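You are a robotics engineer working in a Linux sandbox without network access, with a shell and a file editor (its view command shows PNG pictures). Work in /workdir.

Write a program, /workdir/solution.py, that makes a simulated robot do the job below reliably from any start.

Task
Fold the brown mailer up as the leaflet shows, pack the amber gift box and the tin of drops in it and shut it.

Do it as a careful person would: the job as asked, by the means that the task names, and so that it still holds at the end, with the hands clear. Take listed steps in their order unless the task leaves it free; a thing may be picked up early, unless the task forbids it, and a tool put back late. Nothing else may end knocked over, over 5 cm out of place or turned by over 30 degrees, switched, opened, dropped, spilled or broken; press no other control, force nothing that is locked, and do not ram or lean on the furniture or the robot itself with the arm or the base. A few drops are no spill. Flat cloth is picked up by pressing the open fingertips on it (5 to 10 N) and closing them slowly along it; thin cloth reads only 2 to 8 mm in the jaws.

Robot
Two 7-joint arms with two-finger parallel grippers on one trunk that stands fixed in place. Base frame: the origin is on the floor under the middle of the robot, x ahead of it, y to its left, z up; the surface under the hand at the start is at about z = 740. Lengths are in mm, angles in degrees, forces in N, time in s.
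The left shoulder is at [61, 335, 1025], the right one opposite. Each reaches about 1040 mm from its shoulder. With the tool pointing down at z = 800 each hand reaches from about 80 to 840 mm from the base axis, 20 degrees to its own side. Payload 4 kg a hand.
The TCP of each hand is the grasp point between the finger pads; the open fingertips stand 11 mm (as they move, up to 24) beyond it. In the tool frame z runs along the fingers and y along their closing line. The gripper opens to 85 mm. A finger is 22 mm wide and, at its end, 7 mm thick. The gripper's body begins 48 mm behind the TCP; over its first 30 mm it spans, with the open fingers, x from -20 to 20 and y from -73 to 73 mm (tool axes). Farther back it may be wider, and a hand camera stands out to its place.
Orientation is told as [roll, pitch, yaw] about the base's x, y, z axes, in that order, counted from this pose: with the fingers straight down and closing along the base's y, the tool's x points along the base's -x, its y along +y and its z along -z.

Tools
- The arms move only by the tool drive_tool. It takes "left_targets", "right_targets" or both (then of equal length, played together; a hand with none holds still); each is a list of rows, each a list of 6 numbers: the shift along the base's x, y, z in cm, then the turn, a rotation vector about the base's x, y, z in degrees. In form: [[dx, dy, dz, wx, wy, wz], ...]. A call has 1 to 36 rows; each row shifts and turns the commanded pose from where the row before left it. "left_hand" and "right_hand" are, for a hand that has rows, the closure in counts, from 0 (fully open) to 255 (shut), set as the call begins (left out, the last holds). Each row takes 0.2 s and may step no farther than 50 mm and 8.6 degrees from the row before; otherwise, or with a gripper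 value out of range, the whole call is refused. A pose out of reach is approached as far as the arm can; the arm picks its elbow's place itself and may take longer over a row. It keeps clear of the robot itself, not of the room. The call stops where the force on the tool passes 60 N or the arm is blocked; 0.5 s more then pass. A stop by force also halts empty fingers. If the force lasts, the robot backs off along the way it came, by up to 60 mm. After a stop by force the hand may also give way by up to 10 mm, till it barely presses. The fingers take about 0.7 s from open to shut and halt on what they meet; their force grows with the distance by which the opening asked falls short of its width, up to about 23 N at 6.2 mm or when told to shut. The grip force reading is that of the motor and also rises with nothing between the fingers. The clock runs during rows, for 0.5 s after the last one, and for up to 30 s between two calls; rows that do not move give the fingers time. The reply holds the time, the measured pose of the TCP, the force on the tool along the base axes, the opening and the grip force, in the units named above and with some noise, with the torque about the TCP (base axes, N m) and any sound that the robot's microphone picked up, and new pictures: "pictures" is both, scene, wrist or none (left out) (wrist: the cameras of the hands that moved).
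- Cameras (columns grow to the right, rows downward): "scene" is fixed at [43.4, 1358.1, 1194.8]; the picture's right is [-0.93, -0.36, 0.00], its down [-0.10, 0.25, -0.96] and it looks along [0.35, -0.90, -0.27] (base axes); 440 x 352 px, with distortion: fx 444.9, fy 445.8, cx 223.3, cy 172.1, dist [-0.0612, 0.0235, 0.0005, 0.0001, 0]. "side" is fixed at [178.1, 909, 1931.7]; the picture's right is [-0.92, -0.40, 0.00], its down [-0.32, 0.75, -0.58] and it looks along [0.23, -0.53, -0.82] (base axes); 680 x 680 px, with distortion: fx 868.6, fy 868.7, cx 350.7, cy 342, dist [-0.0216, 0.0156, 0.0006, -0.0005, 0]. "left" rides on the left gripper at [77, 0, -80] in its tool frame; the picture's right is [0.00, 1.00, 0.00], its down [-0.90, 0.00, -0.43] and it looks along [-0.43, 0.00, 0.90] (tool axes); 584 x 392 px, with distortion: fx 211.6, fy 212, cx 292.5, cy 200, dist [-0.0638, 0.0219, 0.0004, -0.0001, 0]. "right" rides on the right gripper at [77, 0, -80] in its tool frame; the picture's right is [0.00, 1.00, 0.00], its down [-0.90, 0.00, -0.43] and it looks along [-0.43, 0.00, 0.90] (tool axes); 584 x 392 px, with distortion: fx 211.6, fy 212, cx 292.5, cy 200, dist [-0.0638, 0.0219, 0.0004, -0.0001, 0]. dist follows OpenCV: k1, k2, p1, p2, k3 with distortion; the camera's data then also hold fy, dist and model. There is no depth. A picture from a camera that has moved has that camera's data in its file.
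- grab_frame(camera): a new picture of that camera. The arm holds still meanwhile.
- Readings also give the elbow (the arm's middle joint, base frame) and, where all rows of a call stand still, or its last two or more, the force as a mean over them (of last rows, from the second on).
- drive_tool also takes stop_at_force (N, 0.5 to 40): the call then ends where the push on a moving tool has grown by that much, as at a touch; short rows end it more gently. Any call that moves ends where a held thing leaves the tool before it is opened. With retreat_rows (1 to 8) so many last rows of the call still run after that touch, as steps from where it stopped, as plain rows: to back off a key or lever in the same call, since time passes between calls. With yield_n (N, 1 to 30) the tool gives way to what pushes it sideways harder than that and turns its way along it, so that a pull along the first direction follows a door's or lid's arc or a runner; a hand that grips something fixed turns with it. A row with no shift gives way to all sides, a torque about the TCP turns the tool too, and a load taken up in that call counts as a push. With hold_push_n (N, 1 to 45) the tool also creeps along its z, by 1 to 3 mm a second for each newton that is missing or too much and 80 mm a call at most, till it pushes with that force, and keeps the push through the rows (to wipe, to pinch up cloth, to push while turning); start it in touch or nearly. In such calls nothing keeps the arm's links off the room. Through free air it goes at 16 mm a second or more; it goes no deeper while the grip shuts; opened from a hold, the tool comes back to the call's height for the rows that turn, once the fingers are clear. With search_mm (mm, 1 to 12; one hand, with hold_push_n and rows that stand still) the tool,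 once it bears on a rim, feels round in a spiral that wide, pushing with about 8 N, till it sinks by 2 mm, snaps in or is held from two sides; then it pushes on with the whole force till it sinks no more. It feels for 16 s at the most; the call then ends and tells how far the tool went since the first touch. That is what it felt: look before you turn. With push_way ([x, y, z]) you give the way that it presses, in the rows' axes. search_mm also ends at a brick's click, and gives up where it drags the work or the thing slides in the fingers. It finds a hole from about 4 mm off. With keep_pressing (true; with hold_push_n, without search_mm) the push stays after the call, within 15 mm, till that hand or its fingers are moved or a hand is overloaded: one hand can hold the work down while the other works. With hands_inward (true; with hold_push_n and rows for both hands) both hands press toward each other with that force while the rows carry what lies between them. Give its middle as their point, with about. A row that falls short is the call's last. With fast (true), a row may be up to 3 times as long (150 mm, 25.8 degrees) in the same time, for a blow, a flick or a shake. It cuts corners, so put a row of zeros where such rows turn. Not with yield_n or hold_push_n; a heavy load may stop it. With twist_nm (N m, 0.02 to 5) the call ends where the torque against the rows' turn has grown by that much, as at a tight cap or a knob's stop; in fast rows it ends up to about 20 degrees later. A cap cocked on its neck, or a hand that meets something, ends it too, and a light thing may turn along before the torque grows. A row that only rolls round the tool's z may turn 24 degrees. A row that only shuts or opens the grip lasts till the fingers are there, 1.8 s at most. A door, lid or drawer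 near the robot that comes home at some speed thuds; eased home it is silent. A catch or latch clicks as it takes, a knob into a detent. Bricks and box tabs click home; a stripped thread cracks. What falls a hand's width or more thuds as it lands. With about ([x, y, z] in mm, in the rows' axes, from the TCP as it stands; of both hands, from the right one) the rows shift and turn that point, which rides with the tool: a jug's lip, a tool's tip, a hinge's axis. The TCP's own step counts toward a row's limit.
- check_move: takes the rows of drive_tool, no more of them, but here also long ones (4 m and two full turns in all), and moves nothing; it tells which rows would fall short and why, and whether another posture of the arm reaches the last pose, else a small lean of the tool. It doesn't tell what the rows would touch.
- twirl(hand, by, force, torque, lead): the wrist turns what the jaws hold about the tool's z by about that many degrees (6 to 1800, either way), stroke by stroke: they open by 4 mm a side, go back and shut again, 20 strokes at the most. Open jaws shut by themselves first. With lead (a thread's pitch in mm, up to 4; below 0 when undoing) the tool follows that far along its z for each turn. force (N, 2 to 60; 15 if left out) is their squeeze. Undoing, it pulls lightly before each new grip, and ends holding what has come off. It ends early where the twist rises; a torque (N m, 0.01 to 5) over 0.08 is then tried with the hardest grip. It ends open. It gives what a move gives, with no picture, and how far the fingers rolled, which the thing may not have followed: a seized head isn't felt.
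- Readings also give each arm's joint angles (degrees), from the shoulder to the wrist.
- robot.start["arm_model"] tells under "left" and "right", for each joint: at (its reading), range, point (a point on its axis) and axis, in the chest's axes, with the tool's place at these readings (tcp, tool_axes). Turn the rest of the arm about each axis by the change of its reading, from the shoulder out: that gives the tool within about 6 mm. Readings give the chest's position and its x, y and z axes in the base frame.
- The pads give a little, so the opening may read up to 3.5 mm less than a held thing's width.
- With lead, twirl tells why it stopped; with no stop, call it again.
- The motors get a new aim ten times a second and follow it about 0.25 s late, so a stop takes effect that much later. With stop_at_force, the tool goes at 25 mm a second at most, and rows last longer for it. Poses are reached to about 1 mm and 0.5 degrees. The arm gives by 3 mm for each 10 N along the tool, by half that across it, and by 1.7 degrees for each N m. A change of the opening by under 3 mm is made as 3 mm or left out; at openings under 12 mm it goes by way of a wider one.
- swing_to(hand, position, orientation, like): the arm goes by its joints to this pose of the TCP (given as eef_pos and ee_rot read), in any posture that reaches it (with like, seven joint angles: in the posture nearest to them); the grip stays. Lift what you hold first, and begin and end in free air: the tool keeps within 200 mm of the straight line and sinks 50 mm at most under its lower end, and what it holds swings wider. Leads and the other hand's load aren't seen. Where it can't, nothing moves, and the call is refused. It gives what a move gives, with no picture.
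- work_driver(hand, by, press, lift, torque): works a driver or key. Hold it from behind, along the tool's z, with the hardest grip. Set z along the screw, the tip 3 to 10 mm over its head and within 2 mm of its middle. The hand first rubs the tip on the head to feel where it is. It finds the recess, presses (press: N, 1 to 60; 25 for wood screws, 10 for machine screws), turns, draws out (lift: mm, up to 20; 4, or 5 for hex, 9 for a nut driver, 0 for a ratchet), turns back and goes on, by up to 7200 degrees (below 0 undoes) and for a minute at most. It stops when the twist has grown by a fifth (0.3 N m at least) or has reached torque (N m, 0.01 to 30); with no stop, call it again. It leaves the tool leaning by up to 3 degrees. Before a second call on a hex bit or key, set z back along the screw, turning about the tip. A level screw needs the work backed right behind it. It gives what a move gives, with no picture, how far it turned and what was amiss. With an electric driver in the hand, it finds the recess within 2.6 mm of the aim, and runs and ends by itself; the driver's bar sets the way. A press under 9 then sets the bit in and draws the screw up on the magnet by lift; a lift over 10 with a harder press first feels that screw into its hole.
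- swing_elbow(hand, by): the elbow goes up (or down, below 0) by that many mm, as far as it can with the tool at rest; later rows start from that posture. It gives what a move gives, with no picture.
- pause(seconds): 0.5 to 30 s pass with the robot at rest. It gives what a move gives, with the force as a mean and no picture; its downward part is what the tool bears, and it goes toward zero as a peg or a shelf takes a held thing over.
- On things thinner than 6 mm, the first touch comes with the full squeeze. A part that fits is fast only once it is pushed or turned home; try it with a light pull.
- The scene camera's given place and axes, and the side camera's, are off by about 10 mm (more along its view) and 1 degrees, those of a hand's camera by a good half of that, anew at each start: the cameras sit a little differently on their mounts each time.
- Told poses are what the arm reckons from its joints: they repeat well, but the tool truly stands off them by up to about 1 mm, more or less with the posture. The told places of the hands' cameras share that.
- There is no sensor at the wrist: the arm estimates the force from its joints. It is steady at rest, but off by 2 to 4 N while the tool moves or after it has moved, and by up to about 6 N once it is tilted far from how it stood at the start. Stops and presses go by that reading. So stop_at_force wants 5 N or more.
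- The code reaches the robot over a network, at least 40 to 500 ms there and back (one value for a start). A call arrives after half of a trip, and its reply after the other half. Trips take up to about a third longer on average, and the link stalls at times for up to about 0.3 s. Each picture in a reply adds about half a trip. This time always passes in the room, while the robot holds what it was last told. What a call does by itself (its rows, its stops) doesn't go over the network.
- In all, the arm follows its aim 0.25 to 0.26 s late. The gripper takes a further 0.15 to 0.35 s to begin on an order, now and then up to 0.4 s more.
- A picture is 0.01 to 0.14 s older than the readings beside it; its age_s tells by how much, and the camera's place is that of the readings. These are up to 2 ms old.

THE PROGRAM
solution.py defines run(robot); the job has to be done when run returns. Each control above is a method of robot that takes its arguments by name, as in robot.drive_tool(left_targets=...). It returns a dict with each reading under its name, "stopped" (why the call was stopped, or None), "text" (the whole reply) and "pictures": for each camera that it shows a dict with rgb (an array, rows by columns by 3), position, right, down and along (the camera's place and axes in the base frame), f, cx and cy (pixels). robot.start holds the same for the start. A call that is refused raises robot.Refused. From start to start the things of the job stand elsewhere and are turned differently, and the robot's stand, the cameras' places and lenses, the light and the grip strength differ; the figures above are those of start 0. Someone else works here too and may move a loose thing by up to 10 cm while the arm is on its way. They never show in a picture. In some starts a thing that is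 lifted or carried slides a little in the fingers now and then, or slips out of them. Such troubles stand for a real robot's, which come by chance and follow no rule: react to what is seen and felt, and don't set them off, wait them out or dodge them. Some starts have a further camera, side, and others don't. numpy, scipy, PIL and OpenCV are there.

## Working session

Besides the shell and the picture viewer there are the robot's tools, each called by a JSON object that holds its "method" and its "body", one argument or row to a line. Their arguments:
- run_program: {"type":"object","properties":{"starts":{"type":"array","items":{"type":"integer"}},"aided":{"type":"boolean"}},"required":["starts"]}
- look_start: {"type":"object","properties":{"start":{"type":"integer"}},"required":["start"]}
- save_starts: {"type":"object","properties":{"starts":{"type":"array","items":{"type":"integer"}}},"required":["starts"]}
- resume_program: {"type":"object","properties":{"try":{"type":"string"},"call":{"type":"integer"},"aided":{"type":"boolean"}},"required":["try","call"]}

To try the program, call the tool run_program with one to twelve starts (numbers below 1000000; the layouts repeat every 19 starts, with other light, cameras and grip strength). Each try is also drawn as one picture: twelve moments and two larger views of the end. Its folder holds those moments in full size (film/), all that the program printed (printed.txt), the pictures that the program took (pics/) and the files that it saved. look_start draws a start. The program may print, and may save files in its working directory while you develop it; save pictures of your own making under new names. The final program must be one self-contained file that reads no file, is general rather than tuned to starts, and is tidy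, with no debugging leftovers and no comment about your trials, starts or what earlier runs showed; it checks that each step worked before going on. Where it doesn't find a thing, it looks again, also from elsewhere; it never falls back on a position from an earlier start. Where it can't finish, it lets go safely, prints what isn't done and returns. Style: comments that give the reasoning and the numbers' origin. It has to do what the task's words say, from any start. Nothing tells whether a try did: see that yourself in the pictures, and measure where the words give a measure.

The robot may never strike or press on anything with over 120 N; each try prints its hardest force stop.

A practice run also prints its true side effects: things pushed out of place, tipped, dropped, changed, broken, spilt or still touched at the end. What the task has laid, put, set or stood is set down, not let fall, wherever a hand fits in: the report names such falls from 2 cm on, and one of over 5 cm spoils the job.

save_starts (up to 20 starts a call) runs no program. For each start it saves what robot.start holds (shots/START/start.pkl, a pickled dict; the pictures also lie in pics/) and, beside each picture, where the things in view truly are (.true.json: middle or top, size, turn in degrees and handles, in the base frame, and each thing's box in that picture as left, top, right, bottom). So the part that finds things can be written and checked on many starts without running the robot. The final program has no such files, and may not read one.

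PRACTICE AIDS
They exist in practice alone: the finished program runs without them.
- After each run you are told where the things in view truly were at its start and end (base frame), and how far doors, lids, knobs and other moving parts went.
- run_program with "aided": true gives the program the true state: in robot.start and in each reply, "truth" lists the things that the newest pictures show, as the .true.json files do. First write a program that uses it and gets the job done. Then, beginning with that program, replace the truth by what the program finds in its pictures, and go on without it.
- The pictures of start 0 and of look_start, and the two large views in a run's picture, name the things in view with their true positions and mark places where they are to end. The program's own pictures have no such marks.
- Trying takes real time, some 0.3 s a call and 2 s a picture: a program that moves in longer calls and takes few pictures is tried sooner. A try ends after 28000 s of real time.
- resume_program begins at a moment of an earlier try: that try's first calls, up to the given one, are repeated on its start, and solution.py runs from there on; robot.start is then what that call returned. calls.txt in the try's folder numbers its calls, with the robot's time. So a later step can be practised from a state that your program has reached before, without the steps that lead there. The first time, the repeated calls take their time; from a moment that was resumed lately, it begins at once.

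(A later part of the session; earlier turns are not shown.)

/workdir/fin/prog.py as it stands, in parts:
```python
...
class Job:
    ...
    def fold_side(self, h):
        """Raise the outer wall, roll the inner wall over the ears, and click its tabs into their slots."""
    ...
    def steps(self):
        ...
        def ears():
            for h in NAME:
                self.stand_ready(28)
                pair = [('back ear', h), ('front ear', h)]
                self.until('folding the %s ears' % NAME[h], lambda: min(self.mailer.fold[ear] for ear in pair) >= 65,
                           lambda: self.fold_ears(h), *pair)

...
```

{"method": "resume_program", "body": {
  "try": "038_start82",
  "call": 30,
  "aided": true
}}

```text
start 82: the program ran to its end; ended at 491 s after 174 calls; force stops 0; side effects: none; picture: runs/039_start82/film.png
truly, at the start (base frame, mm): brown mailer middle [501.0, 87.0, 741.0], turned -111.0 degrees; amber gift box middle [612.0, 449.0, 751.0], turned -163.0 degrees; brown mailer inside top [505.0, 86.0, 743.0], turned -111.0 degrees; tin of drops middle [647.0, -245.0, 750.0], turned -64.0 degrees; brown mailer right back ear middle [545.0, -75.0, 741.0], turned to 0.0 degrees (shut 90.0, open 0.0); brown mailer left inner wall middle [581.0, 289.0, 741.0], turned to 0.0 degrees (shut 90.0, open 0.0); brown mailer right inner wall middle [422.0, -115.0, 741.0], turned to 0.0 degrees (shut 90.0, open 0.0); brown mailer left wall top middle [567.0, 255.0, 741.0], turned to 0.0 degrees (shut 90.0, open 0.0); brown mailer right wall top middle [436.0, -80.0, 741.0], turned to 0.0 degrees (shut 90.0, open 0.0); brown mailer right outer wall middle [449.0, -46.0, 741.0], turned to 0.0 degrees (shut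 90.0, open 0.0); brown mailer left front ear middle [458.0, 249.0, 741.0], turned to -0.0 degrees (shut 90.0, open 0.0); brown mailer right lid wing middle [643.0, -100.0, 741.0], turned to 0.0 degrees (shut 90.0, open 0.0); brown mailer left outer wall middle [554.0, 220.0, 741.0], turned to 0.0 degrees (shut 90.0, open 0.0); brown mailer left back ear middle [643.0, 177.0, 741.0], turned to 0.0 degrees (shut 90.0, open 0.0); brown mailer back wall middle [595.0, 50.0, 741.0], turned to -0.0 degrees (shut 90.0, open 0.0); brown mailer right front ear middle [360.0, -2.0, 741.0], turned to -0.0 degrees (shut 90.0, open 0.0)
truly, at the end (base frame, mm): brown mailer middle [519.0, 44.0, 741.0], turned -90.0 degrees; amber gift box middle [612.0, 449.0, 751.0], turned -163.0 degrees; brown mailer inside top [523.0, 44.0, 743.0], turned -90.0 degrees; tin of drops middle [600.0, -386.0, 750.0], turned -64.0 degrees; brown mailer right lid wing middle [588.0, -79.0, 876.0], turned to -1.4 degrees (shut 90.0, open 0.0); brown mailer left lid wing middle [588.0, 167.0, 876.0], turned to 0.6 degrees (shut 90.0, open 0.0); brown mailer tuck flap middle [589.0, 44.0, 970.0], turned to 0.8 degrees (shut 90.0, open 0.0); brown mailer right wall top middle [518.0, -61.0, 809.0], turned to 92.2 degrees (shut 90.0, open 0.0); brown mailer left wall top middle [519.0, 149.0, 809.0], turned to 92.2 degrees (shut 90.0, open 0.0); brown mailer right outer wall middle [518.0, -64.0, 776.0], turned to 89.6 degrees (shut 90.0, open 0.0); brown mailer left outer wall middle [519.0, 153.0, 776.0], turned to 89.6 degrees (shut 90.0, open 0.0); brown mailer lid middle [588.0, 44.0, 874.0], turned to -0.6 degrees (shut 90.0, open 0.0); brown mailer right inner wall middle [518.0, -57.0, 776.0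], turned to 87.2 degrees (shut 90.0, open 0.0); brown mailer left inner wall middle [519.0, 146.0, 776.0], turned to 87.2 degrees (shut 90.0, open 0.0); brown mailer right back ear middle [555.0, -61.0, 775.0], turned to 89.6 degrees (shut 90.0, open 0.0); brown mailer right front ear middle [481.0, -61.0, 775.0], turned to 89.6 degrees (shut 90.0, open 0.0)
truly, parts that move: brown mailer right back ear turns from 90 (shut) to 0 (open) degrees: 0 at the start, -51.2 to 90 on the way, 89.6 at the end; brown mailer left inner wall turns from 90 (shut) to 0 (open) degrees: 0 at the start, 0 to 109.4 on the way, 87.2 at the end; brown mailer right inner wall turns from 90 (shut) to 0 (open) degrees: 0 at the start, 0 to 105.3 on the way, 87.2 at the end; brown mailer left wall top turns from 90 (shut) to 0 (open) degrees: 0 at the start, -0.1 to 99.6 on the way, 92.2 at the end; brown mailer right wall top turns from 90 (shut) to 0 (open) degrees: 0 at the start, -0.5 to 99.8 on the way, 92.2 at the end; brown mailer right outer wall turns from 90 (shut) to 0 (open) degrees: 0 at the start, 0 to 90.4 on the way, 89.6 at the end; brown mailer left front ear turns from 90 (shut) to 0 (open) degrees: -0 at the start, -14.7 to 90 on the way, 89.6 at the end; brown mailer right lid wing turns from 90 (shut) to 0 (open) degrees: 0 at the start, -1.5 to 0.5 on the way, -1.4 at the end
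done
```

```bash
cd /workdir; ./sm '039_*' 2 | cut -c1-120
```

```text
== /workdir/runs/039_start82
=== step 2 front and back walls call 30
31 [69] hold_down:630 @429,43,-1  
37 [80] lift_lid:1012  lid=10 R31
   [-0.8  0.6 -0.6] ?B=2(-0) 
42 [88] fold_back_wall:1038  lid=14 R30
43 [92] fold_back_wall:1039  B=13 R31
48 [103] fold_back_wall:1043  lid=29 R36
49 [106] fold_back_wall:1046  B=142 lid=16 LBe=-7 RBe=-7 L31 R36
50 [113] fold_back_wall:1047/pause  B=154 LBe=-51 RBe=-51 L14 R36
51 [119] fold_back_wall:1048  B=94 LBe=-22 RBe=-22 R35
   [ 0.8 -1.  -0.5] ?B=95(94) 
58 [132] drag:965 @498,45,-1  L11 R10
   [ 0.1 -0.1 -0. ] 
64 [146] fold_front_wall:1078  B=90 
65 [149] fold_front_wall:1079  lid=12 
66 [151] fold_front_wall:1080 @503,45,-1 B=69 lid=8 RBe=-9 
68 [155] fold_front_wall:1082  B=72 RBe=-14 
72 [165] hold_down:630 @506,47,-2 LBe=-13 
73 [166] hold_down:631  F=16 B=78 lid=11 LBe=-16 R15
74 [168] hold_down:632  F=26 RBe=-17 R36
75 [171] fold_front_wall:1087 @512,54,-6 F=140 LFe=-9 RFe=-9 L12 R34
76 [178] fold_front_wall:1088/pause  LFe=-15 RFe=-15 L9 R34
77 [181] fold_front_wall:1089  F=83 LFe=-1 RFe=-1 R35
78 [182] fold_front_wall:1090 @509,50,-6  
   [-0.8  0.3  0.1] ?F=84(83) 
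=== step 3 ears call 80
89 [217] fold_ears:1122  B=75 LBe=82 R31
93 [240] fold_ears:1122  F=77 LFe=83 R31
   [ 0.5 -0.2  0.1] ?LFe=84(83) ?LBe=81(82) 
105 [278] fold_ears:1122  RBe=83 L30
109 [300] fold_ears:1122  RFe=82 L32
   [ 0.  -0.3  0.1] ?RFe=87(82) ?RBe=83(83) 
=== step 4 side walls call 112
118 [326] fold_side:1174  F=82 
119 [327] fold_side:1176 @512,50,-6  
121 [330] fold_side:1178  Lo=8 Lt=5 Li=4 R15
122 [334] fold_side:1179  LFe=88 LBe=88 Lo=83 R15
123 [334] fold_side:1181  F=89 R13
124 [337] fold_side:1183  LFe=85 Lt=1 Li=1 R11
127 [344] straighten_lid:1134  LBe=82 Lo=40 R12
129 [349] straighten_lid:1136  B=85 lid=-15 R13
131 [356] straighten_lid:1138  B=89 lid=-1 R12
135 [365] fold_side:1188  LFe=89 LBe=89 Lo=86 Lt=5 Li=4 R12
136 [366] fold_side:1189  Lo=78 R12
137 [368] fold_side:1190  Lo=89 R12
138 [369] fold_side:1194  Lt=13 Li=11 R11
139 [370] fold_side:1194  Lt=31 R12
140 [372] fold_side:1194  Lt=58 R11
141 [373] fold_side:1194  Lt=80 R12
142 [374] fold_side:1194  Lt=99 R11
143 [375] fold_side:1194  Li=25 R11
144 [376] fold_side:1196  Li=43 R11
145 [377] fold_side:1197  Li=58 R11
146 [378] fold_side:1198  Lt=88 Li=78 R10
147 [380] fold_side:1200  Lt=71 Li=109 R10
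148 [382] fold_side:1203  Lt=79 Li=101 R10
151 [388] fold_side:1208  Lt=92 Li=87 L26 R10 HEARD click, click
153 [391] fold_side:1214 @509,50,-6  
   [-0.2  0.7  0.3] 
165 [420] fold_side:1176 @514,50,-6  
167 [423] fold_side:1178 @511,51,-5 Ro=9 Rt=5 Ri=4 L16
168 [426] fold_side:1179  RFe=89 RBe=89 Ro=84 Rt=8 Ri=7 L16
170 [429] fold_side:1183  RFe=85 Rt=1 Ri=1 L12
172 [439] fold_side:1188  RFe=89 Ro=86 Rt=5 Ri=4 L12
173 [440] fold_side:1189  Ro=79 L12
174 [441] fold_side:1190  Ro=89 L12
175 [442] fold_side:1194  Rt=14 Ri=12 L12
176 [444] fold_side:1194  Rt=30 L13
177 [445] fold_side:1194  Rt=57 L12
178 [446] fold_side:1194  Rt=79 L12
179 [447] fold_side:1194  Rt=99 L12
180 [448] fold_side:1194  Ri=23 L12
181 [449] fold_side:1196  Ri=43 L12
182 [451] fold_side:1197  Ri=55  STOP stopped in row 3 (right hand): the held thing left the tool; the commanded pose is
184 [453] fold_side:1198  Rt=87 Ri=79 L14
185 [456] fold_side:1200  Rt=75 Ri=105 L14
186 [458] fold_side:1203  Rt=80 Ri=99 L15
187 [460] fold_side:1204   L13 HEARD click, click
189 [464] fold_side:1208  Rt=92 Ri=87 L11 R26
   [0.8 0.6 0.3] 
201 [486] slide:1246 @520,44,0  
   [-0.5  0.5 -0.3] 
PRINT done
```

```bash
cd /workdir; sed -i 's/self.stand_ready(28)/self.stand_ready(22)/' fin/prog.py; ./mkd 0
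```

```text
(no output)
```

{"method": "run_program", "body": {
  "starts": [57,72,60,66,58,61],
  "aided": true
}}

```text
start 57: the program ran to its end; ended at 700 s after 303 calls; force stops 0; side effects: none; picture: runs/040_start57/film.png
truly, at the start (base frame, mm): brown mailer middle [480.0, 166.0, 741.0], turned -58.0 degrees; amber gift box middle [484.0, 561.0, 751.0], turned 50.0 degrees; brown mailer inside top [483.0, 168.0, 743.0], turned -58.0 degrees; tin of drops middle [533.0, -177.0, 750.0], turned 60.0 degrees; brown mailer right front ear middle [467.0, -1.0, 741.0], turned to -0.0 degrees (shut 90.0, open 0.0); brown mailer left lid wing middle [586.0, 376.0, 741.0], turned to 0.0 degrees (shut 90.0, open 0.0); brown mailer right wall top middle [575.0, 13.0, 741.0], turned to 0.0 degrees (shut 90.0, open 0.0); brown mailer right inner wall middle [595.0, -18.0, 741.0], turned to 0.0 degrees (shut 90.0, open 0.0); brown mailer right outer wall middle [555.0, 45.0, 741.0], turned to 0.0 degrees (shut 90.0, open 0.0); brown mailer left back ear middle [493.0, 333.0, 741.0], turned to 0.0 degrees (shut 90.0, open 0.0); brown mailer front wall middle [395.0, 113.0, 741.0], turned to 0.0 degrees (shut 90.0, open 0.0); brown mailer left inner wall middle [366.0, 350.0, 741.0], turned to 0.0 degrees (shut 90.0, open 0.0); brown mailer left wall top middle [385.0, 318.0, 741.0], turned to 0.0 degrees (shut 90.0, open 0.0); brown mailer right back ear middle [636.0, 104.0, 741.0], turned to 0.0 degrees (shut 90.0, open 0.0); brown mailer left outer wall middle [405.0, 287.0, 741.0], turned to 0.0 degrees (shut 90.0, open 0.0); brown mailer lid middle [649.0, 271.0, 741.0], turned to 0.0 degrees (shut 90.0, open 0.0)
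truly, at the end (base frame, mm): brown mailer middle [510.0, 48.0, 741.0], turned -92.0 degrees; amber gift box middle [526.0, 83.0, 754.0], turned -4.0 degrees; brown mailer inside top [514.0, 47.0, 743.0], turned -92.0 degrees; tin of drops middle [533.0, 12.0, 753.0], turned 150.0 degrees; brown mailer left wall top middle [515.0, 153.0, 809.0], turned to 92.2 degrees (shut 90.0, open 0.0); brown mailer left lid wing middle [514.0, 145.0, 782.0], turned to 89.1 degrees (shut 90.0, open 0.0); brown mailer left outer wall middle [515.0, 156.0, 776.0], turned to 89.6 degrees (shut 90.0, open 0.0); brown mailer left inner wall middle [514.0, 149.0, 776.0], turned to 87.1 degrees (shut 90.0, open 0.0); brown mailer lid middle [510.0, 48.0, 807.0], turned to 90.9 degrees (shut 90.0, open 0.0); brown mailer left front ear middle [478.0, 154.0, 775.0], turned to 89.6 degrees (shut 90.0, open 0.0); brown mailer left back ear middle [550.0, 151.0, 774.0], turned to 89.6 degrees (shut 90.0, open 0.0); brown mailer right wall top middle [506.0, -58.0, 809.0], turned to 93.1 degrees (shut 90.0, open 0.0); brown mailer front wall middle [443.0, 50.0, 775.0], turned to 89.2 degrees (shut 90.0, open 0.0); brown mailer tuck flap middle [446.0, 50.0, 774.0], turned to 88.7 degrees (shut 90.0, open 0.0); brown mailer back wall middle [576.0, 45.0, 776.0], turned to 91.1 degrees (shut 90.0, open 0.0); brown mailer right lid wing middle [506.0, -50.0, 782.0], turned to 89.1 degrees (shut 90.0, open 0.0)
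truly, parts that move: brown mailer right front ear turns from 90 (shut) to 0 (open) degrees: -0 at the start, -9.4 to 90 on the way, 89.6 at the end; brown mailer left lid wing turns from 90 (shut) to 0 (open) degrees: 0 at the start, -1.3 to 144.8 on the way, 89.1 at the end; brown mailer right wall top turns from 90 (shut) to 0 (open) degrees: 0 at the start, -0.5 to 99.7 on the way, 93.1 at the end; brown mailer right inner wall turns from 90 (shut) to 0 (open) degrees: 0 at the start, 0 to 108.8 on the way, 86.3 at the end; brown mailer right outer wall turns from 90 (shut) to 0 (open) degrees: 0 at the start, 0 to 90.4 on the way, 89.6 at the end; brown mailer left back ear turns from 90 (shut) to 0 (open) degrees: 0 at the start, -53.3 to 90 on the way, 89.6 at the end; brown mailer front wall turns from 90 (shut) to 0 (open) degrees: 0 at the start, 0 to 139.5 on the way, 89.2 at the end; brown mailer left inner wall turns from 90 (shut) to 0 (open) degrees: 0 at the start, 0 to 109.2 on the way, 87.1 at the end
done

start 72: the program ran to its end; ended at 807 s after 311 calls; force stops 0; side effects: none; picture: runs/040_start72/film.png
truly, at the start (base frame, mm): brown mailer middle [542.0, -123.0, 741.0], turned -150.0 degrees; amber gift box middle [596.0, 134.0, 751.0], turned -109.0 degrees; brown mailer inside top [544.0, -126.0, 743.0], turned -150.0 degrees; tin of drops middle [599.0, -536.0, 750.0], turned 175.0 degrees; brown mailer right lid wing middle [535.0, -358.0, 741.0], turned to 0.0 degrees (shut 90.0, open 0.0); brown mailer right back ear middle [474.0, -276.0, 741.0], turned to 0.0 degrees (shut 90.0, open 0.0); brown mailer right inner wall middle [354.0, -231.0, 741.0], turned to 0.0 degrees (shut 90.0, open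 0.0); brown mailer right wall top middle [386.0, -212.0, 741.0], turned to 0.0 degrees (shut 90.0, open 0.0); brown mailer right outer wall middle [418.0, -194.0, 741.0], turned to 0.0 degrees (shut 90.0, open 0.0); brown mailer lid middle [641.0, -296.0, 741.0], turned to 0.0 degrees (shut 90.0, open 0.0); brown mailer tuck flap middle [689.0, -379.0, 741.0], turned to -0.0 degrees (shut 90.0, open 0.0); brown mailer back wall middle [592.0, -210.0, 741.0], turned to -0.0 degrees (shut 90.0, open 0.0)
truly, at the end (base frame, mm): brown mailer middle [513.0, 41.0, 741.0], turned -91.0 degrees; amber gift box middle [524.0, 75.0, 754.0], turned 179.0 degrees; brown mailer inside top [517.0, 41.0, 743.0], turned -91.0 degrees; tin of drops middle [532.0, 3.0, 753.0], turned -98.0 degrees; brown mailer left wall top middle [514.0, 147.0, 809.0], turned to 90.7 degrees (shut 90.0, open 0.0); brown mailer left lid wing middle [514.0, 139.0, 782.0], turned to 89.1 degrees (shut 90.0, open 0.0); brown mailer left inner wall middle [514.0, 143.0, 776.0], turned to 88.7 degrees (shut 90.0, open 0.0); brown mailer left outer wall middle [514.0, 150.0, 776.0], turned to 89.6 degrees (shut 90.0, open 0.0); brown mailer lid middle [513.0, 41.0, 807.0], turned to 90.9 degrees (shut 90.0, open 0.0); brown mailer left front ear middle [477.0, 147.0, 775.0], turned to 89.6 degrees (shut 90.0, open 0.0); brown mailer left back ear middle [550.0, 146.0, 774.0], turned to 89.6 degrees (shut 90.0, open 0.0); brown mailer right wall top middle [512.0, -64.0, 809.0], turned to 93.4 degrees (shut 90.0, open 0.0); brown mailer front wall middle [446.0, 42.0, 775.0], turned to 89.2 degrees (shut 90.0, open 0.0); brown mailer tuck flap middle [449.0, 42.0, 774.0], turned to 88.7 degrees (shut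 90.0, open 0.0); brown mailer back wall middle [579.0, 41.0, 776.0], turned to 91.1 degrees (shut 90.0, open 0.0); brown mailer right lid wing middle [512.0, -56.0, 782.0], turned to 89.1 degrees (shut 90.0, open 0.0)
truly, parts that move: brown mailer right lid wing turns from 90 (shut) to 0 (open) degrees: 0 at the start, -1.5 to 144.7 on the way, 89.1 at the end; brown mailer right back ear turns from 90 (shut) to 0 (open) degrees: 0 at the start, -49 to 90 on the way, 89.6 at the end; brown mailer right inner wall turns from 90 (shut) to 0 (open) degrees: 0 at the start, 0 to 108.1 on the way, 86 at the end; brown mailer right wall top turns from 90 (shut) to 0 (open) degrees: 0 at the start, -0.5 to 99.8 on the way, 93.4 at the end; brown mailer right outer wall turns from 90 (shut) to 0 (open) degrees: 0 at the start, 0 to 90.4 on the way, 89.6 at the end; brown mailer lid turns from 90 (shut) to 0 (open) degrees: 0 at the start, -14.8 to 90.9 on the way, 90.9 at the end; brown mailer tuck flap turns from 90 (shut) to 0 (open) degrees: -0 at the start, -11.2 to 132.2 on the way, 88.7 at the end; brown mailer back wall turns from 90 (shut) to 0 (open) degrees: -0 at the start, -0 to 153.8 on the way, 91.1 at the end
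done

start 60: the program ran to its end; ended at 696 s after 300 calls; force stops 0; side effects: none; picture: runs/040_start60/film.png
truly, at the start (base frame, mm): brown mailer middle [507.0, -20.0, 741.0], turned -144.0 degrees; amber gift box middle [519.0, 312.0, 751.0], turned 154.0 degrees; brown mailer inside top [509.0, -23.0, 743.0], turned -144.0 degrees; tin of drops middle [414.0, -323.0, 750.0], turned 139.0 degrees; brown mailer left front ear middle [559.0, 140.0, 741.0], turned to -0.0 degrees (shut 90.0, open 0.0); brown mailer right lid wing middle [525.0, -254.0, 741.0], turned to 0.0 degrees (shut 90.0, open 0.0); brown mailer right back ear middle [456.0, -179.0, 741.0], turned to 0.0 degrees (shut 90.0, open 0.0); brown mailer lid middle [624.0, -182.0, 741.0], turned to 0.0 degrees (shut 90.0, open 0.0); brown mailer left wall top middle [653.0, 85.0, 741.0], turned to 0.0 degrees (shut 90.0, open 0.0); brown mailer front wall middle [449.0, 62.0, 741.0], turned to 0.0 degrees (shut 90.0, open 0.0); brown mailer left inner wall middle [683.0, 107.0, 741.0], turned to 0.0 degrees (shut 90.0, open 0.0); brown mailer left outer wall middle [623.0, 64.0, 741.0], turned to 0.0 degrees (shut 90.0, open 0.0); brown mailer right outer wall middle [391.0, -103.0, 741.0], turned to 0.0 degrees (shut 90.0, open 0.0); brown mailer right wall top middle [361.0, -125.0, 741.0], turned to 0.0 degrees (shut 90.0, open 0.0); brown mailer back wall middle [566.0, -101.0, 741.0], turned to -0.0 degrees (shut 90.0, open 0.0); brown mailer right inner wall middle [331.0, -146.0, 741.0], turned to 0.0 degrees (shut 90.0, open 0.0)
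truly, at the end (base frame, mm): brown mailer middle [510.0, 45.0, 741.0], turned -92.0 degrees; amber gift box middle [500.0, 475.0, 751.0], turned 154.0 degrees; brown mailer inside top [514.0, 44.0, 743.0], turned -92.0 degrees; tin of drops middle [402.0, -385.0, 750.0], turned 136.0 degrees; brown mailer right lid wing middle [576.0, -80.0, 876.0], turned to -1.3 degrees (shut 90.0, open 0.0); brown mailer tuck flap middle [580.0, 43.0, 970.0], turned to 0.8 degrees (shut 90.0, open 0.0); brown mailer left lid wing middle [582.0, 165.0, 876.0], turned to 0.1 degrees (shut 90.0, open 0.0); brown mailer right inner wall middle [505.0, -101.0, 807.0], turned to 43.9 degrees (shut 90.0, open 0.0); brown mailer left wall top middle [513.0, 150.0, 809.0], turned to 91.3 degrees (shut 90.0, open 0.0); brown mailer lid middle [579.0, 43.0, 874.0], turned to 0.0 degrees (shut 90.0, open 0.0); brown mailer right wall top middle [505.0, -123.0, 779.0], turned to 57.5 degrees (shut 90.0, open 0.0); brown mailer left outer wall middle [513.0, 153.0, 776.0], turned to 89.6 degrees (shut 90.0, open 0.0); brown mailer right back ear middle [544.0, -65.0, 775.0], turned to 82.9 degrees (shut 90.0, open 0.0); brown mailer right front ear middle [469.0, -63.0, 775.0], turned to 82.8 degrees (shut 90.0, open 0.0); brown mailer left inner wall middle [513.0, 146.0, 776.0], turned to 88.1 degrees (shut 90.0, open 0.0); brown mailer left front ear middle [475.0, 151.0, 775.0], turned to 89.6 degrees (shut 90.0, open 0.0)
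truly, parts that move: brown mailer left front ear turns from 90 (shut) to 0 (open) degrees: -0 at the start, -11.3 to 90 on the way, 89.6 at the end; brown mailer right lid wing turns from 90 (shut) to 0 (open) degrees: 0 at the start, -1.7 to 0.4 on the way, -1.3 at the end; brown mailer right back ear turns from 90 (shut) to 0 (open) degrees: 0 at the start, -56.1 to 124.8 on the way, 82.9 at the end; brown mailer lid turns from 90 (shut) to 0 (open) degrees: 0 at the start, -13 to 28.6 on the way, 0 at the end; brown mailer left wall top turns from 90 (shut) to 0 (open) degrees: 0 at the start, -0.1 to 99.4 on the way, 91.3 at the end; brown mailer front wall turns from 90 (shut) to 0 (open) degrees: 0 at the start, 0 to 140.4 on the way, 88.7 at the end; brown mailer left inner wall turns from 90 (shut) to 0 (open) degrees: 0 at the start, 0 to 108.8 on the way, 88.1 at the end; brown mailer left outer wall turns from 90 (shut) to 0 (open) degrees: 0 at the start, 0 to 90.4 on the way, 89.6 at the end
standing the tin of drops aside: the jaws read 49.3 mm on the tin of drops
folding the right side: the jaws read 21.7 mm on the three layers
folding the right side: the jaws read 71.9 mm on the three layers
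folding the right side: the jaws read 71.9 mm on the three layers
Stopped: folding the right side did not work.

start 66: the program ran to its end; ended at 795 s after 327 calls; force stops 0; side effects: none; picture: runs/040_start66/film.png
truly, at the start (base frame, mm): brown mailer middle [437.0, -42.0, 741.0], turned -55.0 degrees; amber gift box middle [416.0, 253.0, 751.0], turned 53.0 degrees; brown mailer inside top [440.0, -40.0, 743.0], turned -55.0 degrees; tin of drops middle [360.0, -317.0, 750.0], turned 141.0 degrees; brown mailer left lid wing middle [531.0, 173.0, 741.0], turned to 0.0 degrees (shut 90.0, open 0.0); brown mailer left back ear middle [441.0, 125.0, 741.0], turned to 0.0 degrees (shut 90.0, open 0.0); brown mailer lid middle [600.0, 72.0, 741.0], turned to 0.0 degrees (shut 90.0, open 0.0); brown mailer back wall middle [519.0, 15.0, 741.0], turned to -0.0 degrees (shut 90.0, open 0.0); brown mailer right front ear middle [433.0, -210.0, 741.0], turned to -0.0 degrees (shut 90.0, open 0.0); brown mailer tuck flap middle [678.0, 126.0, 741.0], turned to -0.0 degrees (shut 90.0, open 0.0); brown mailer right inner wall middle [561.0, -220.0, 741.0], turned to 0.0 degrees (shut 90.0, open 0.0); brown mailer right wall top middle [540.0, -190.0, 741.0], turned to 0.0 degrees (shut 90.0, open 0.0); brown mailer left outer wall middle [355.0, 74.0, 741.0], turned to 0.0 degrees (shut 90.0, open 0.0); brown mailer right outer wall middle [519.0, -159.0, 741.0], turned to 0.0 degrees (shut 90.0, open 0.0); brown mailer left wall top middle [334.0, 105.0, 741.0], turned to 0.0 degrees (shut 90.0, open 0.0); brown mailer left inner wall middle [313.0, 135.0, 741.0], turned to 0.0 degrees (shut 90.0, open 0.0)
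truly, at the end (base frame, mm): brown mailer middle [508.0, 45.0, 741.0], turned -91.0 degrees; amber gift box middle [521.0, 81.0, 754.0], turned -1.0 degrees; brown mailer inside top [512.0, 45.0, 743.0], turned -91.0 degrees; tin of drops middle [528.0, 10.0, 753.0], turned -131.0 degrees; brown mailer left wall top middle [510.0, 151.0, 809.0], turned to 93.7 degrees (shut 90.0, open 0.0); brown mailer left lid wing middle [509.0, 143.0, 782.0], turned to 89.1 degrees (shut 90.0, open 0.0); brown mailer left outer wall middle [510.0, 154.0, 776.0], turned to 89.6 degrees (shut 90.0, open 0.0); brown mailer left inner wall middle [509.0, 147.0, 776.0], turned to 85.7 degrees (shut 90.0, open 0.0); brown mailer lid middle [508.0, 45.0, 807.0], turned to 90.9 degrees (shut 90.0, open 0.0); brown mailer left front ear middle [473.0, 151.0, 775.0], turned to 89.6 degrees (shut 90.0, open 0.0); brown mailer left back ear middle [545.0, 150.0, 774.0], turned to 89.6 degrees (shut 90.0, open 0.0); brown mailer right wall top middle [507.0, -60.0, 809.0], turned to 91.6 degrees (shut 90.0, open 0.0); brown mailer front wall middle [441.0, 46.0, 775.0], turned to 89.2 degrees (shut 90.0, open 0.0); brown mailer tuck flap middle [444.0, 46.0, 774.0], turned to 88.7 degrees (shut 90.0, open 0.0); brown mailer back wall middle [574.0, 44.0, 776.0], turned to 91.1 degrees (shut 90.0, open 0.0); brown mailer right lid wing middle [507.0, -52.0, 782.0], turned to 89.1 degrees (shut 90.0, open 0.0)
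truly, parts that move: brown mailer left lid wing turns from 90 (shut) to 0 (open) degrees: 0 at the start, -0.8 to 144.8 on the way, 89.1 at the end; brown mailer left back ear turns from 90 (shut) to 0 (open) degrees: 0 at the start, -53.4 to 90 on the way, 89.6 at the end; brown mailer lid turns from 90 (shut) to 0 (open) degrees: 0 at the start, -15.8 to 90.9 on the way, 90.9 at the end; brown mailer back wall turns from 90 (shut) to 0 (open) degrees: -0 at the start, -0 to 155 on the way, 91.1 at the end; brown mailer right front ear turns from 90 (shut) to 0 (open) degrees: -0 at the start, -14.2 to 90 on the way, 89.6 at the end; brown mailer tuck flap turns from 90 (shut) to 0 (open) degrees: -0 at the start, -11.2 to 132.6 on the way, 88.7 at the end; brown mailer right inner wall turns from 90 (shut) to 0 (open) degrees: 0 at the start, 0 to 108.6 on the way, 87.8 at the end; brown mailer right wall top turns from 90 (shut) to 0 (open) degrees: 0 at the start, -0.4 to 99.8 on the way, 91.6 at the end
standing the amber gift box aside: the jaws read 45.2 mm on the amber gift box
done

start 58: the program ran to its end; ended at 865 s after 353 calls; force stops 0; side effects: none; picture: runs/040_start58/film.png
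truly, at the start (base frame, mm): brown mailer middle [482.0, 18.0, 741.0], turned -155.0 degrees; amber gift box middle [308.0, 172.0, 751.0], turned 12.0 degrees; brown mailer inside top [484.0, 14.0, 743.0], turned -155.0 degrees; tin of drops middle [518.0, -360.0, 750.0], turned -31.0 degrees; brown mailer right lid wing middle [454.0, -216.0, 741.0], turned to 0.0 degrees (shut 90.0, open 0.0); brown mailer lid middle [565.0, -164.0, 741.0], turned to 0.0 degrees (shut 90.0, open 0.0); brown mailer tuck flap middle [605.0, -250.0, 741.0], turned to -0.0 degrees (shut 90.0, open 0.0); brown mailer right back ear middle [401.0, -129.0, 741.0], turned to 0.0 degrees (shut 90.0, open 0.0); brown mailer back wall middle [524.0, -74.0, 741.0], turned to -0.0 degrees (shut 90.0, open 0.0); brown mailer front wall middle [440.0, 109.0, 741.0], turned to 0.0 degrees (shut 90.0, open 0.0); brown mailer left lid wing middle [677.0, -113.0, 741.0], turned to 0.0 degrees (shut 90.0, open 0.0); brown mailer right outer wall middle [353.0, -42.0, 741.0], turned to 0.0 degrees (shut 90.0, open 0.0); brown mailer right wall top middle [319.0, -57.0, 741.0], turned to 0.0 degrees (shut 90.0, open 0.0); brown mailer left front ear middle [563.0, 164.0, 741.0], turned to -0.0 degrees (shut 90.0, open 0.0); brown mailer right inner wall middle [285.0, -73.0, 741.0], turned to 0.0 degrees (shut 90.0, open 0.0); brown mailer right front ear middle [318.0, 52.0, 741.0], turned to -0.0 degrees (shut 90.0, open 0.0)
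truly, at the end (base frame, mm): brown mailer middle [516.0, 41.0, 741.0], turned -89.0 degrees; amber gift box middle [527.0, 77.0, 754.0], turned -178.0 degrees; brown mailer inside top [520.0, 41.0, 743.0], turned -89.0 degrees; tin of drops middle [537.0, 4.0, 753.0], turned 88.0 degrees; brown mailer left wall top middle [513.0, 146.0, 809.0], turned to 92.9 degrees (shut 90.0, open 0.0); brown mailer left lid wing middle [514.0, 138.0, 782.0], turned to 89.1 degrees (shut 90.0, open 0.0); brown mailer left outer wall middle [513.0, 150.0, 776.0], turned to 89.6 degrees (shut 90.0, open 0.0); brown mailer left inner wall middle [514.0, 142.0, 776.0], turned to 86.4 degrees (shut 90.0, open 0.0); brown mailer lid middle [516.0, 41.0, 807.0], turned to 90.9 degrees (shut 90.0, open 0.0); brown mailer left front ear middle [477.0, 145.0, 775.0], turned to 89.6 degrees (shut 90.0, open 0.0); brown mailer left back ear middle [549.0, 147.0, 774.0], turned to 89.6 degrees (shut 90.0, open 0.0); brown mailer right wall top middle [518.0, -64.0, 809.0], turned to 92.7 degrees (shut 90.0, open 0.0); brown mailer front wall middle [449.0, 40.0, 775.0], turned to 89.2 degrees (shut 90.0, open 0.0); brown mailer tuck flap middle [452.0, 40.0, 774.0], turned to 88.7 degrees (shut 90.0, open 0.0); brown mailer back wall middle [582.0, 43.0, 776.0], turned to 91.1 degrees (shut 90.0, open 0.0); brown mailer right lid wing middle [518.0, -56.0, 782.0], turned to 89.1 degrees (shut 90.0, open 0.0)
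truly, parts that move: brown mailer right lid wing turns from 90 (shut) to 0 (open) degrees: 0 at the start, -1.5 to 144.9 on the way, 89.1 at the end; brown mailer lid turns from 90 (shut) to 0 (open) degrees: 0 at the start, -13.7 to 90.9 on the way, 90.9 at the end; brown mailer tuck flap turns from 90 (shut) to 0 (open) degrees: -0 at the start, -8.4 to 131.1 on the way, 88.7 at the end; brown mailer right back ear turns from 90 (shut) to 0 (open) degrees: 0 at the start, -49.3 to 90 on the way, 89.6 at the end; brown mailer back wall turns from 90 (shut) to 0 (open) degrees: -0 at the start, -0 to 153.9 on the way, 91.1 at the end; brown mailer front wall turns from 90 (shut) to 0 (open) degrees: 0 at the start, 0 to 142.2 on the way, 89.2 at the end; brown mailer left lid wing turns from 90 (shut) to 0 (open) degrees: 0 at the start, 0 to 145.1 on the way, 89.1 at the end; brown mailer right outer wall turns from 90 (shut) to 0 (open) degrees: 0 at the start, 0 to 90.4 on the way, 89.6 at the end
packing the tin of drops: stopped in row 5 (right hand): the held thing left the tool; the commanded pose is now the measured one
packing the tin of drops: stopped in row 6 (right hand): the held thing left the tool; the commanded pose is now the measured one
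done

start 61: the program ran to its end; ended at 760 s after 326 calls; force stops 0; side effects: none; picture: runs/040_start61/film.png
truly, at the start (base frame, mm): brown mailer middle [541.0, 58.0, 741.0], turned 145.0 degrees; amber gift box middle [570.0, 326.0, 751.0], turned -9.0 degrees; brown mailer inside top [539.0, 55.0, 743.0], turned 145.0 degrees; tin of drops middle [639.0, -290.0, 750.0], turned 14.0 degrees; brown mailer lid middle [427.0, -105.0, 741.0], turned to 0.0 degrees (shut 90.0, open 0.0); brown mailer right front ear middle [487.0, 217.0, 741.0], turned to -0.0 degrees (shut 90.0, open 0.0); brown mailer tuck flap middle [372.0, -184.0, 741.0], turned to -0.0 degrees (shut 90.0, open 0.0); brown mailer left lid wing middle [527.0, -176.0, 741.0], turned to 0.0 degrees (shut 90.0, open 0.0); brown mailer back wall middle [483.0, -24.0, 741.0], turned to -0.0 degrees (shut 90.0, open 0.0); brown mailer right outer wall middle [424.0, 140.0, 741.0], turned to 0.0 degrees (shut 90.0, open 0.0); brown mailer front wall middle [598.0, 141.0, 741.0], turned to 0.0 degrees (shut 90.0, open 0.0); brown mailer right wall top middle [393.0, 161.0, 741.0], turned to 0.0 degrees (shut 90.0, open 0.0); brown mailer right inner wall middle [363.0, 182.0, 741.0], turned to 0.0 degrees (shut 90.0, open 0.0); brown mailer right lid wing middle [326.0, -36.0, 741.0], turned to 0.0 degrees (shut 90.0, open 0.0); brown mailer left back ear middle [595.0, -100.0, 741.0], turned to 0.0 degrees (shut 90.0, open 0.0); brown mailer right back ear middle [373.0, 54.0, 741.0], turned to 0.0 degrees (shut 90.0, open 0.0)
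truly, at the end (base frame, mm): brown mailer middle [520.0, 46.0, 741.0], turned -92.0 degrees; amber gift box middle [531.0, 80.0, 754.0], turned 179.0 degrees; brown mailer inside top [524.0, 46.0, 743.0], turned -92.0 degrees; tin of drops middle [540.0, 9.0, 753.0], turned 101.0 degrees; brown mailer left wall top middle [523.0, 152.0, 809.0], turned to 91.6 degrees (shut 90.0, open 0.0); brown mailer left lid wing middle [523.0, 144.0, 782.0], turned to 89.1 degrees (shut 90.0, open 0.0); brown mailer left outer wall middle [523.0, 155.0, 776.0], turned to 89.6 degrees (shut 90.0, open 0.0); brown mailer left inner wall middle [523.0, 148.0, 776.0], turned to 87.8 degrees (shut 90.0, open 0.0); brown mailer lid middle [520.0, 46.0, 807.0], turned to 90.9 degrees (shut 90.0, open 0.0); brown mailer left front ear middle [486.0, 153.0, 775.0], turned to 89.6 degrees (shut 90.0, open 0.0); brown mailer left back ear middle [559.0, 150.0, 774.0], turned to 89.6 degrees (shut 90.0, open 0.0); brown mailer right wall top middle [516.0, -59.0, 809.0], turned to 93.7 degrees (shut 90.0, open 0.0); brown mailer front wall middle [453.0, 49.0, 775.0], turned to 89.2 degrees (shut 90.0, open 0.0); brown mailer tuck flap middle [456.0, 49.0, 774.0], turned to 88.7 degrees (shut 90.0, open 0.0); brown mailer back wall middle [586.0, 44.0, 776.0], turned to 91.1 degrees (shut 90.0, open 0.0); brown mailer right lid wing middle [517.0, -51.0, 782.0], turned to 89.1 degrees (shut 90.0, open 0.0)
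truly, parts that move: brown mailer lid turns from 90 (shut) to 0 (open) degrees: 0 at the start, -13.6 to 90.9 on the way, 90.9 at the end; brown mailer right front ear turns from 90 (shut) to 0 (open) degrees: -0 at the start, -9 to 90 on the way, 89.6 at the end; brown mailer tuck flap turns from 90 (shut) to 0 (open) degrees: -0 at the start, -9.6 to 131.1 on the way, 88.7 at the end; brown mailer left lid wing turns from 90 (shut) to 0 (open) degrees: 0 at the start, 0 to 144.8 on the way, 89.1 at the end; brown mailer back wall turns from 90 (shut) to 0 (open) degrees: -0 at the start, -0 to 153 on the way, 91.1 at the end; brown mailer right outer wall turns from 90 (shut) to 0 (open) degrees: 0 at the start, 0 to 90.4 on the way, 89.6 at the end; brown mailer front wall turns from 90 (shut) to 0 (open) degrees: 0 at the start, 0 to 139.3 on the way, 89.2 at the end; brown mailer right wall top turns from 90 (shut) to 0 (open) degrees: 0 at the start, -0.4 to 99.6 on the way, 93.7 at the end
done
```

```bash
cd /workdir; sed -n '/=== step 4/,$p' runs/040_start60/log.txt | cut -c1-170 | sed 's/cpu.*//' | awk 'NR>42' | head -62
```

```text
188 [468] fold_side:1209   R11 w0.0/2.8
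189 [469] fold_side:1214    w0.0/24.8
190 [470] fold_side:1215    w0.0/24.8
191 [472] sides:1368/swing    w0.0/24.8
192 [474] sides:1368    w0.0/24.8
193 [478] sides:1368/swing    w0.0/24.8
194 [479] sides:1368    w0.0/24.8
   SEE True [-1.1  0.5 -0.5] 
   SPOT amb True [502. 476. 334.] ([500.0, 475.0, 751.0], 154.0) 
   SPOT tin True [ 400. -383.    0.] ([402.0, -385.0, 750.0], 136.0) 
195 [480] fold_side:1169    w0.0/0.0
196 [485] fold_side:1170/swing    w0.0/0.0
197 [487] fold_side:1171    w45.0/0.0
198 [492] fold_side:1172/swing    w45.0/0.0
199 [494] fold_side:1173    w45.0/0.0
200 [497] fold_side:1174    w2.8/0.0
201 [498] fold_side:1176 @511,46,-2   w2.8/0.0
202 [499] fold_side:1177    w3.1/0.0
203 [500] fold_side:1178  Ro=9 Rt=5 Ri=4 L15 w3.1/0.0
204 [503] fold_side:1179  RFe=89 RBe=89 Ro=85 L15 w3.1/0.0
205 [504] fold_side:1181   L13 w2.8/0.0
206 [506] fold_side:1183  RFe=85 Rt=1 Ri=1 L12 w2.8/0.0
207 [513] fold_side:1187/swing   L11 w2.8/0.0
208 [515] fold_side:1188  RFe=89 Rt=5 Ri=4 L11 w2.8/0.0
209 [516] fold_side:1189  Ro=80 L12 w2.8/0.0
210 [518] fold_side:1190  Ro=90 L11 w2.8/45.6
211 [519] fold_side:1194  Rt=14 Ri=12 L11 w2.8/45.6
212 [520] fold_side:1194  Rt=31 L11 w3.1/45.9
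213 [521] fold_side:1194  Rt=57 L11 w3.1/45.9
214 [522] fold_side:1194  Rt=79 L11 w3.1/46.5
215 [523] fold_side:1194  Rt=87 L11 R23 w3.1/51.5
216 [524] fold_side:1194 @510,49,-1 RFe=92 Rt=100 Ri=21 L13 R21 w3.1/63.9
217 [526] fold_side:1196  Ri=31 L13 R15 w3.1/65.7
218 [528] fold_side:1197  Ri=50 L13 R13 w3.1/74.4
219 [529] fold_side:1198   L13 w3.1/74.4
220 [531] fold_side:1200 @509,44,-1 RFe=90 Rt=88 Ri=78  w2.8/23.6 STOP stopped in row 3 (right hand): the held thing left the tool; the commanded pose is now the measured
221 [532] fold_side:1200  Rt=83 Ri=85 L10 R9 w2.8/21.7
PRINT folding the right side: the jaws read 21.7 mm on the three layers
222 [534] let_go:647  Ri=72 L10 w2.8/46.8
223 [535] let_go:648  RFe=86 RBe=86 Ro=52 Rt=58 Ri=44 L10 w2.8/46.5
224 [538] let_go:647    w27.9/46.5
225 [539] let_go:648    w27.9/46.5
226 [541] sides:1368    w27.9/46.5
227 [545] sides:1368/swing    w27.9/46.5
228 [546] sides:1368    w27.9/46.5
   SEE True [-0.5  0.9 -0.6] Ro=0(51) Rt=0(58) Ri=0(44) 
229 [548] fold_side:1169    w27.9/0.0
230 [552] fold_side:1170/swing    w27.9/0.0
231 [553] fold_side:1171    w45.0/0.0
232 [559] fold_side:1172/swing    w45.0/0.0
233 [560] fold_side:1173    w45.0/0.0
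234 [562] fold_side:1174 @506,45,-2   w2.8/0.0
235 [564] fold_side:1176 @511,44,-2   w2.8/0.0
236 [565] fold_side:1177    w2.8/0.0
237 [566] fold_side:1178   L13 w2.8/0.0
238 [569] fold_side:1179   L14 w2.8/0.0
239 [570] fold_side:1181   L12 w2.8/0.0
240 [572] fold_side:1183   L11 w2.8/0.0
241 [578] fold_side:1187/swing   L11 w2.8/0.0
242 [581] fold_side:1188   L10 w2.8/0.0
243 [582] fold_side:1189   L11 w2.8/0.0
244 [584] fold_side:1190   L11 w2.8/45.6
```

```bash
cd /workdir; grep -B12 -A6 "PRINT standing" runs/040_start60/log.txt runs/040_start66/log.txt -h | cut -c1-150 | sed 's/cpu.*//'; sed -n '/=== step 6/,/=== step 7/p' runs/040_start58/log.txt | cut -c1-150 | sed 's/cpu.*//'
```

```text
   SEE True [-0.   0.1 -0.5] 
   SPOT tin True [ 413. -322.    0.] ([414.0, -323.0, 750.0], 139.0) 
   SPOT tin True [ 413. -322.    0.] ([414.0, -323.0, 750.0], 139.0) 
21 [63] pick:801    w58.9/85.2
22 [68] pick:802/swing    w58.9/85.2
23 [69] pick:806    w58.9/85.2
   SPOT tin True [ 413. -323.    0.] ([414.0, -323.0, 750.0], 139.0) 
24 [70] pick:806    w58.9/85.2
   SPOT tin True [ 414. -322.    0.] ([414.0, -323.0, 750.0], 139.0) 
25 [71] pick:811    w58.9/85.2
26 [73] pick:812    w58.9/85.2
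27 [75] pick:814    w58.9/49.3
PRINT standing the tin of drops aside: the jaws read 49.3 mm on the tin of drops
28 [77] let_go:647    w58.9/74.1
29 [79] let_go:648    w58.9/74.4
30 [80] let_go:647    w84.0/74.4
31 [82] let_go:648    w84.0/74.4
32 [84] make_room:858    w84.0/74.1
33 [89] make_room:858/swing    w84.0/74.1
--
=== step 1 laying it square call 5
   SPOT amb True [416. 252. 233.] ([416.0, 253.0, 751.0], 53.0) 
   SPOT amb True [416. 252. 233.] ([416.0, 253.0, 751.0], 53.0) 
6 [30] pick:801    w85.3/85.3
7 [33] pick:802/swing    w85.3/85.3
8 [34] pick:806    w85.3/85.3
   SPOT amb True [416. 253. 233.] ([416.0, 253.0, 751.0], 53.0) 
9 [36] pick:806    w85.3/85.3
   SPOT amb True [416. 253. 234.] ([416.0, 253.0, 751.0], 53.0) 
10 [37] pick:811    w85.3/85.3
11 [39] pick:812    w85.3/85.3
12 [42] pick:814    w45.2/85.3
PRINT standing the amber gift box aside: the jaws read 45.2 mm on the amber gift box
13 [43] let_go:647    w70.4/85.3
14 [45] let_go:648    w70.4/85.3
15 [46] let_go:647    w70.4/85.3
16 [48] let_go:648    w70.4/85.3
17 [50] make_room:858    w70.4/85.3
   SEE True [-0.9 -0.6 -0.3] 
=== step 6 packing the tin call 233
   SPOT tin True [ 502. -425.    0.] ([499.0, -425.0, 750.0], -30.0) 
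234 [569] pick:801    w84.8/79.9
235 [573] pick:802/swing    w84.8/85.1
236 [574] pick:806    w84.8/85.1
   SPOT tin True [ 500. -425.    0.] ([499.0, -425.0, 750.0], -30.0) 
237 [576] pick:806    w84.8/85.1
   SPOT tin True [ 501. -425.    0.] ([499.0, -425.0, 750.0], -30.0) 
238 [577] pick:811    w84.8/85.1
239 [579] pick:812    w84.8/85.1
240 [581] pick:814    w84.8/54.1
241 [583] carry_in:888    w84.8/49.2 STOP stopped in row 5 (right hand): the held thing left the tool; the commanded pose is now the measured one
PRINT packing the tin of drops: stopped in row 5 (right hand): the held thing left the tool; the commanded pose is now the measured one
242 [585] let_go:647    w84.8/73.9
243 [587] let_go:648    w84.8/73.9
244 [588] let_go:647    w84.8/73.9
245 [590] let_go:648    w84.8/73.9
246 [591] pack:921    w84.8/73.9
   SEE True [ 0.1 -0.2 -0.1] 
247 [595] pack:903    w84.8/85.1
   INSIDE tin None [434. -19. -15.]
248 [596] pack:914/swing    w84.8/85.1
249 [598] pack:914    w84.8/85.1
   SEE True [ 0.  -0.6 -0.1] 
   SPOT tin True [ 503. -391.    0.] ([501.0, -390.0, 750.0], -14.0) 
250 [600] pick:801    w84.8/85.1
251 [606] pick:802/swing    w84.8/85.1
252 [606] pick:806    w84.8/85.1
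   SPOT tin True [ 502. -391.    0.] ([501.0, -390.0, 750.0], -14.0) 
253 [608] pick:806    w84.8/85.1
   SPOT tin True [ 502. -391.    0.] ([501.0, -390.0, 750.0], -14.0) 
254 [609] pick:811    w84.8/85.1
255 [611] pick:812    w84.8/85.1
256 [613] pick:814    w84.8/54.1
257 [615] carry_in:888    w84.8/49.2 STOP stopped in row 6 (right hand): the held thing left the tool; the commanded pose is now the measured one
PRINT packing the tin of drops: stopped in row 6 (right hand): the held thing left the tool; the commanded pose is now the measured one
258 [617] let_go:647    w84.8/74.2
259 [619] let_go:648    w84.8/74.2
260 [621] let_go:647    w84.8/74.2
261 [622] let_go:648    w84.8/74.2
262 [624] pack:921    w84.8/74.2
   SEE True [-0.1 -1.  -0.1] 
263 [627] pack:903    w84.8/85.1
   INSIDE tin None [367. -15.  -4.]
264 [629] pack:914/swing    w84.8/85.1
265 [631] pack:914    w84.8/85.1
   SEE True [-0.  -0.7 -0.1] 
   SPOT tin True [ 505. -323.    0.] ([503.0, -323.0, 750.0], -3.0) 
266 [633] pick:801    w84.8/85.1
267 [638] pick:802/swing    w84.8/85.1
268 [639] pick:806    w84.8/85.1
   SPOT tin True [ 505. -323.    0.] ([503.0, -323.0, 750.0], -3.0) 
269 [640] pick:806    w84.8/85.1
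   SPOT tin True [ 505. -323.    0.] ([503.0, -323.0, 750.0], -3.0) 
270 [642] pick:811    w84.8/85.1
271 [644] pick:812    w84.8/85.1
272 [646] pick:814    w84.8/54.1
273 [651] carry_in:888    w84.8/54.1
274 [652] set_down:824    w84.8/54.1
275 [653] set_down:826    w84.8/54.1
276 [655] set_down:828    w84.8/62.7
277 [657] set_down:829    w84.8/62.7
278 [658] pack:903    w84.8/84.8
   INSIDE tin [38. 21. -1.] [37. 21. 87.]
279 [660] pack:911/swing    w84.8/84.8
280 [662] pack:911    w84.8/84.8
   SEE True [ 0.9 -1.   0. ] 
=== step 7 wings call 280
```

```bash
cd /workdir; grep -H "left the tool" runs/03*/log.txt runs/04*/log.txt | grep -v PRINT | grep -v fold_side | cut -c1-140; grep -h -A14 "PRINT standing" runs/040_start60/log.txt runs/040_start66/log.txt | grep SPOT; grep -c "fold_side.*left the tool" runs/040*/log.txt
```

```text
runs/032_start49/log.txt:240 [666] carry_in:866    w85.2/49.1 STOP stopped in row 6 (right hand): the held thing left the tool; the commande
runs/040_start58/log.txt:241 [583] carry_in:888    w84.8/49.2 STOP stopped in row 5 (right hand): the held thing left the tool; the commande
runs/040_start58/log.txt:257 [615] carry_in:888    w84.8/49.2 STOP stopped in row 6 (right hand): the held thing left the tool; the commande
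   SPOT tin True [ 327. -363.    0.] ([328.0, -365.0, 750.0], 136.0) cpu0.0
   SPOT tin True [ 327. -366.    0.] ([328.0, -365.0, 750.0], 136.0) cpu0.0
   SPOT amb True [497. 284. 233.] ([498.0, 284.0, 751.0], 52.0) cpu0.4
   SPOT amb True [496. 284. 233.] ([498.0, 284.0, 751.0], 52.0) cpu0.2
   SPOT amb True [497. 285. 233.] ([498.0, 284.0, 751.0], 52.0) cpu0.2
runs/040_start57/log.txt:0
runs/040_start58/log.txt:0
runs/040_start60/log.txt:3
runs/040_start61/log.txt:0
runs/040_start66/log.txt:0
runs/040_start72/log.txt:0
```

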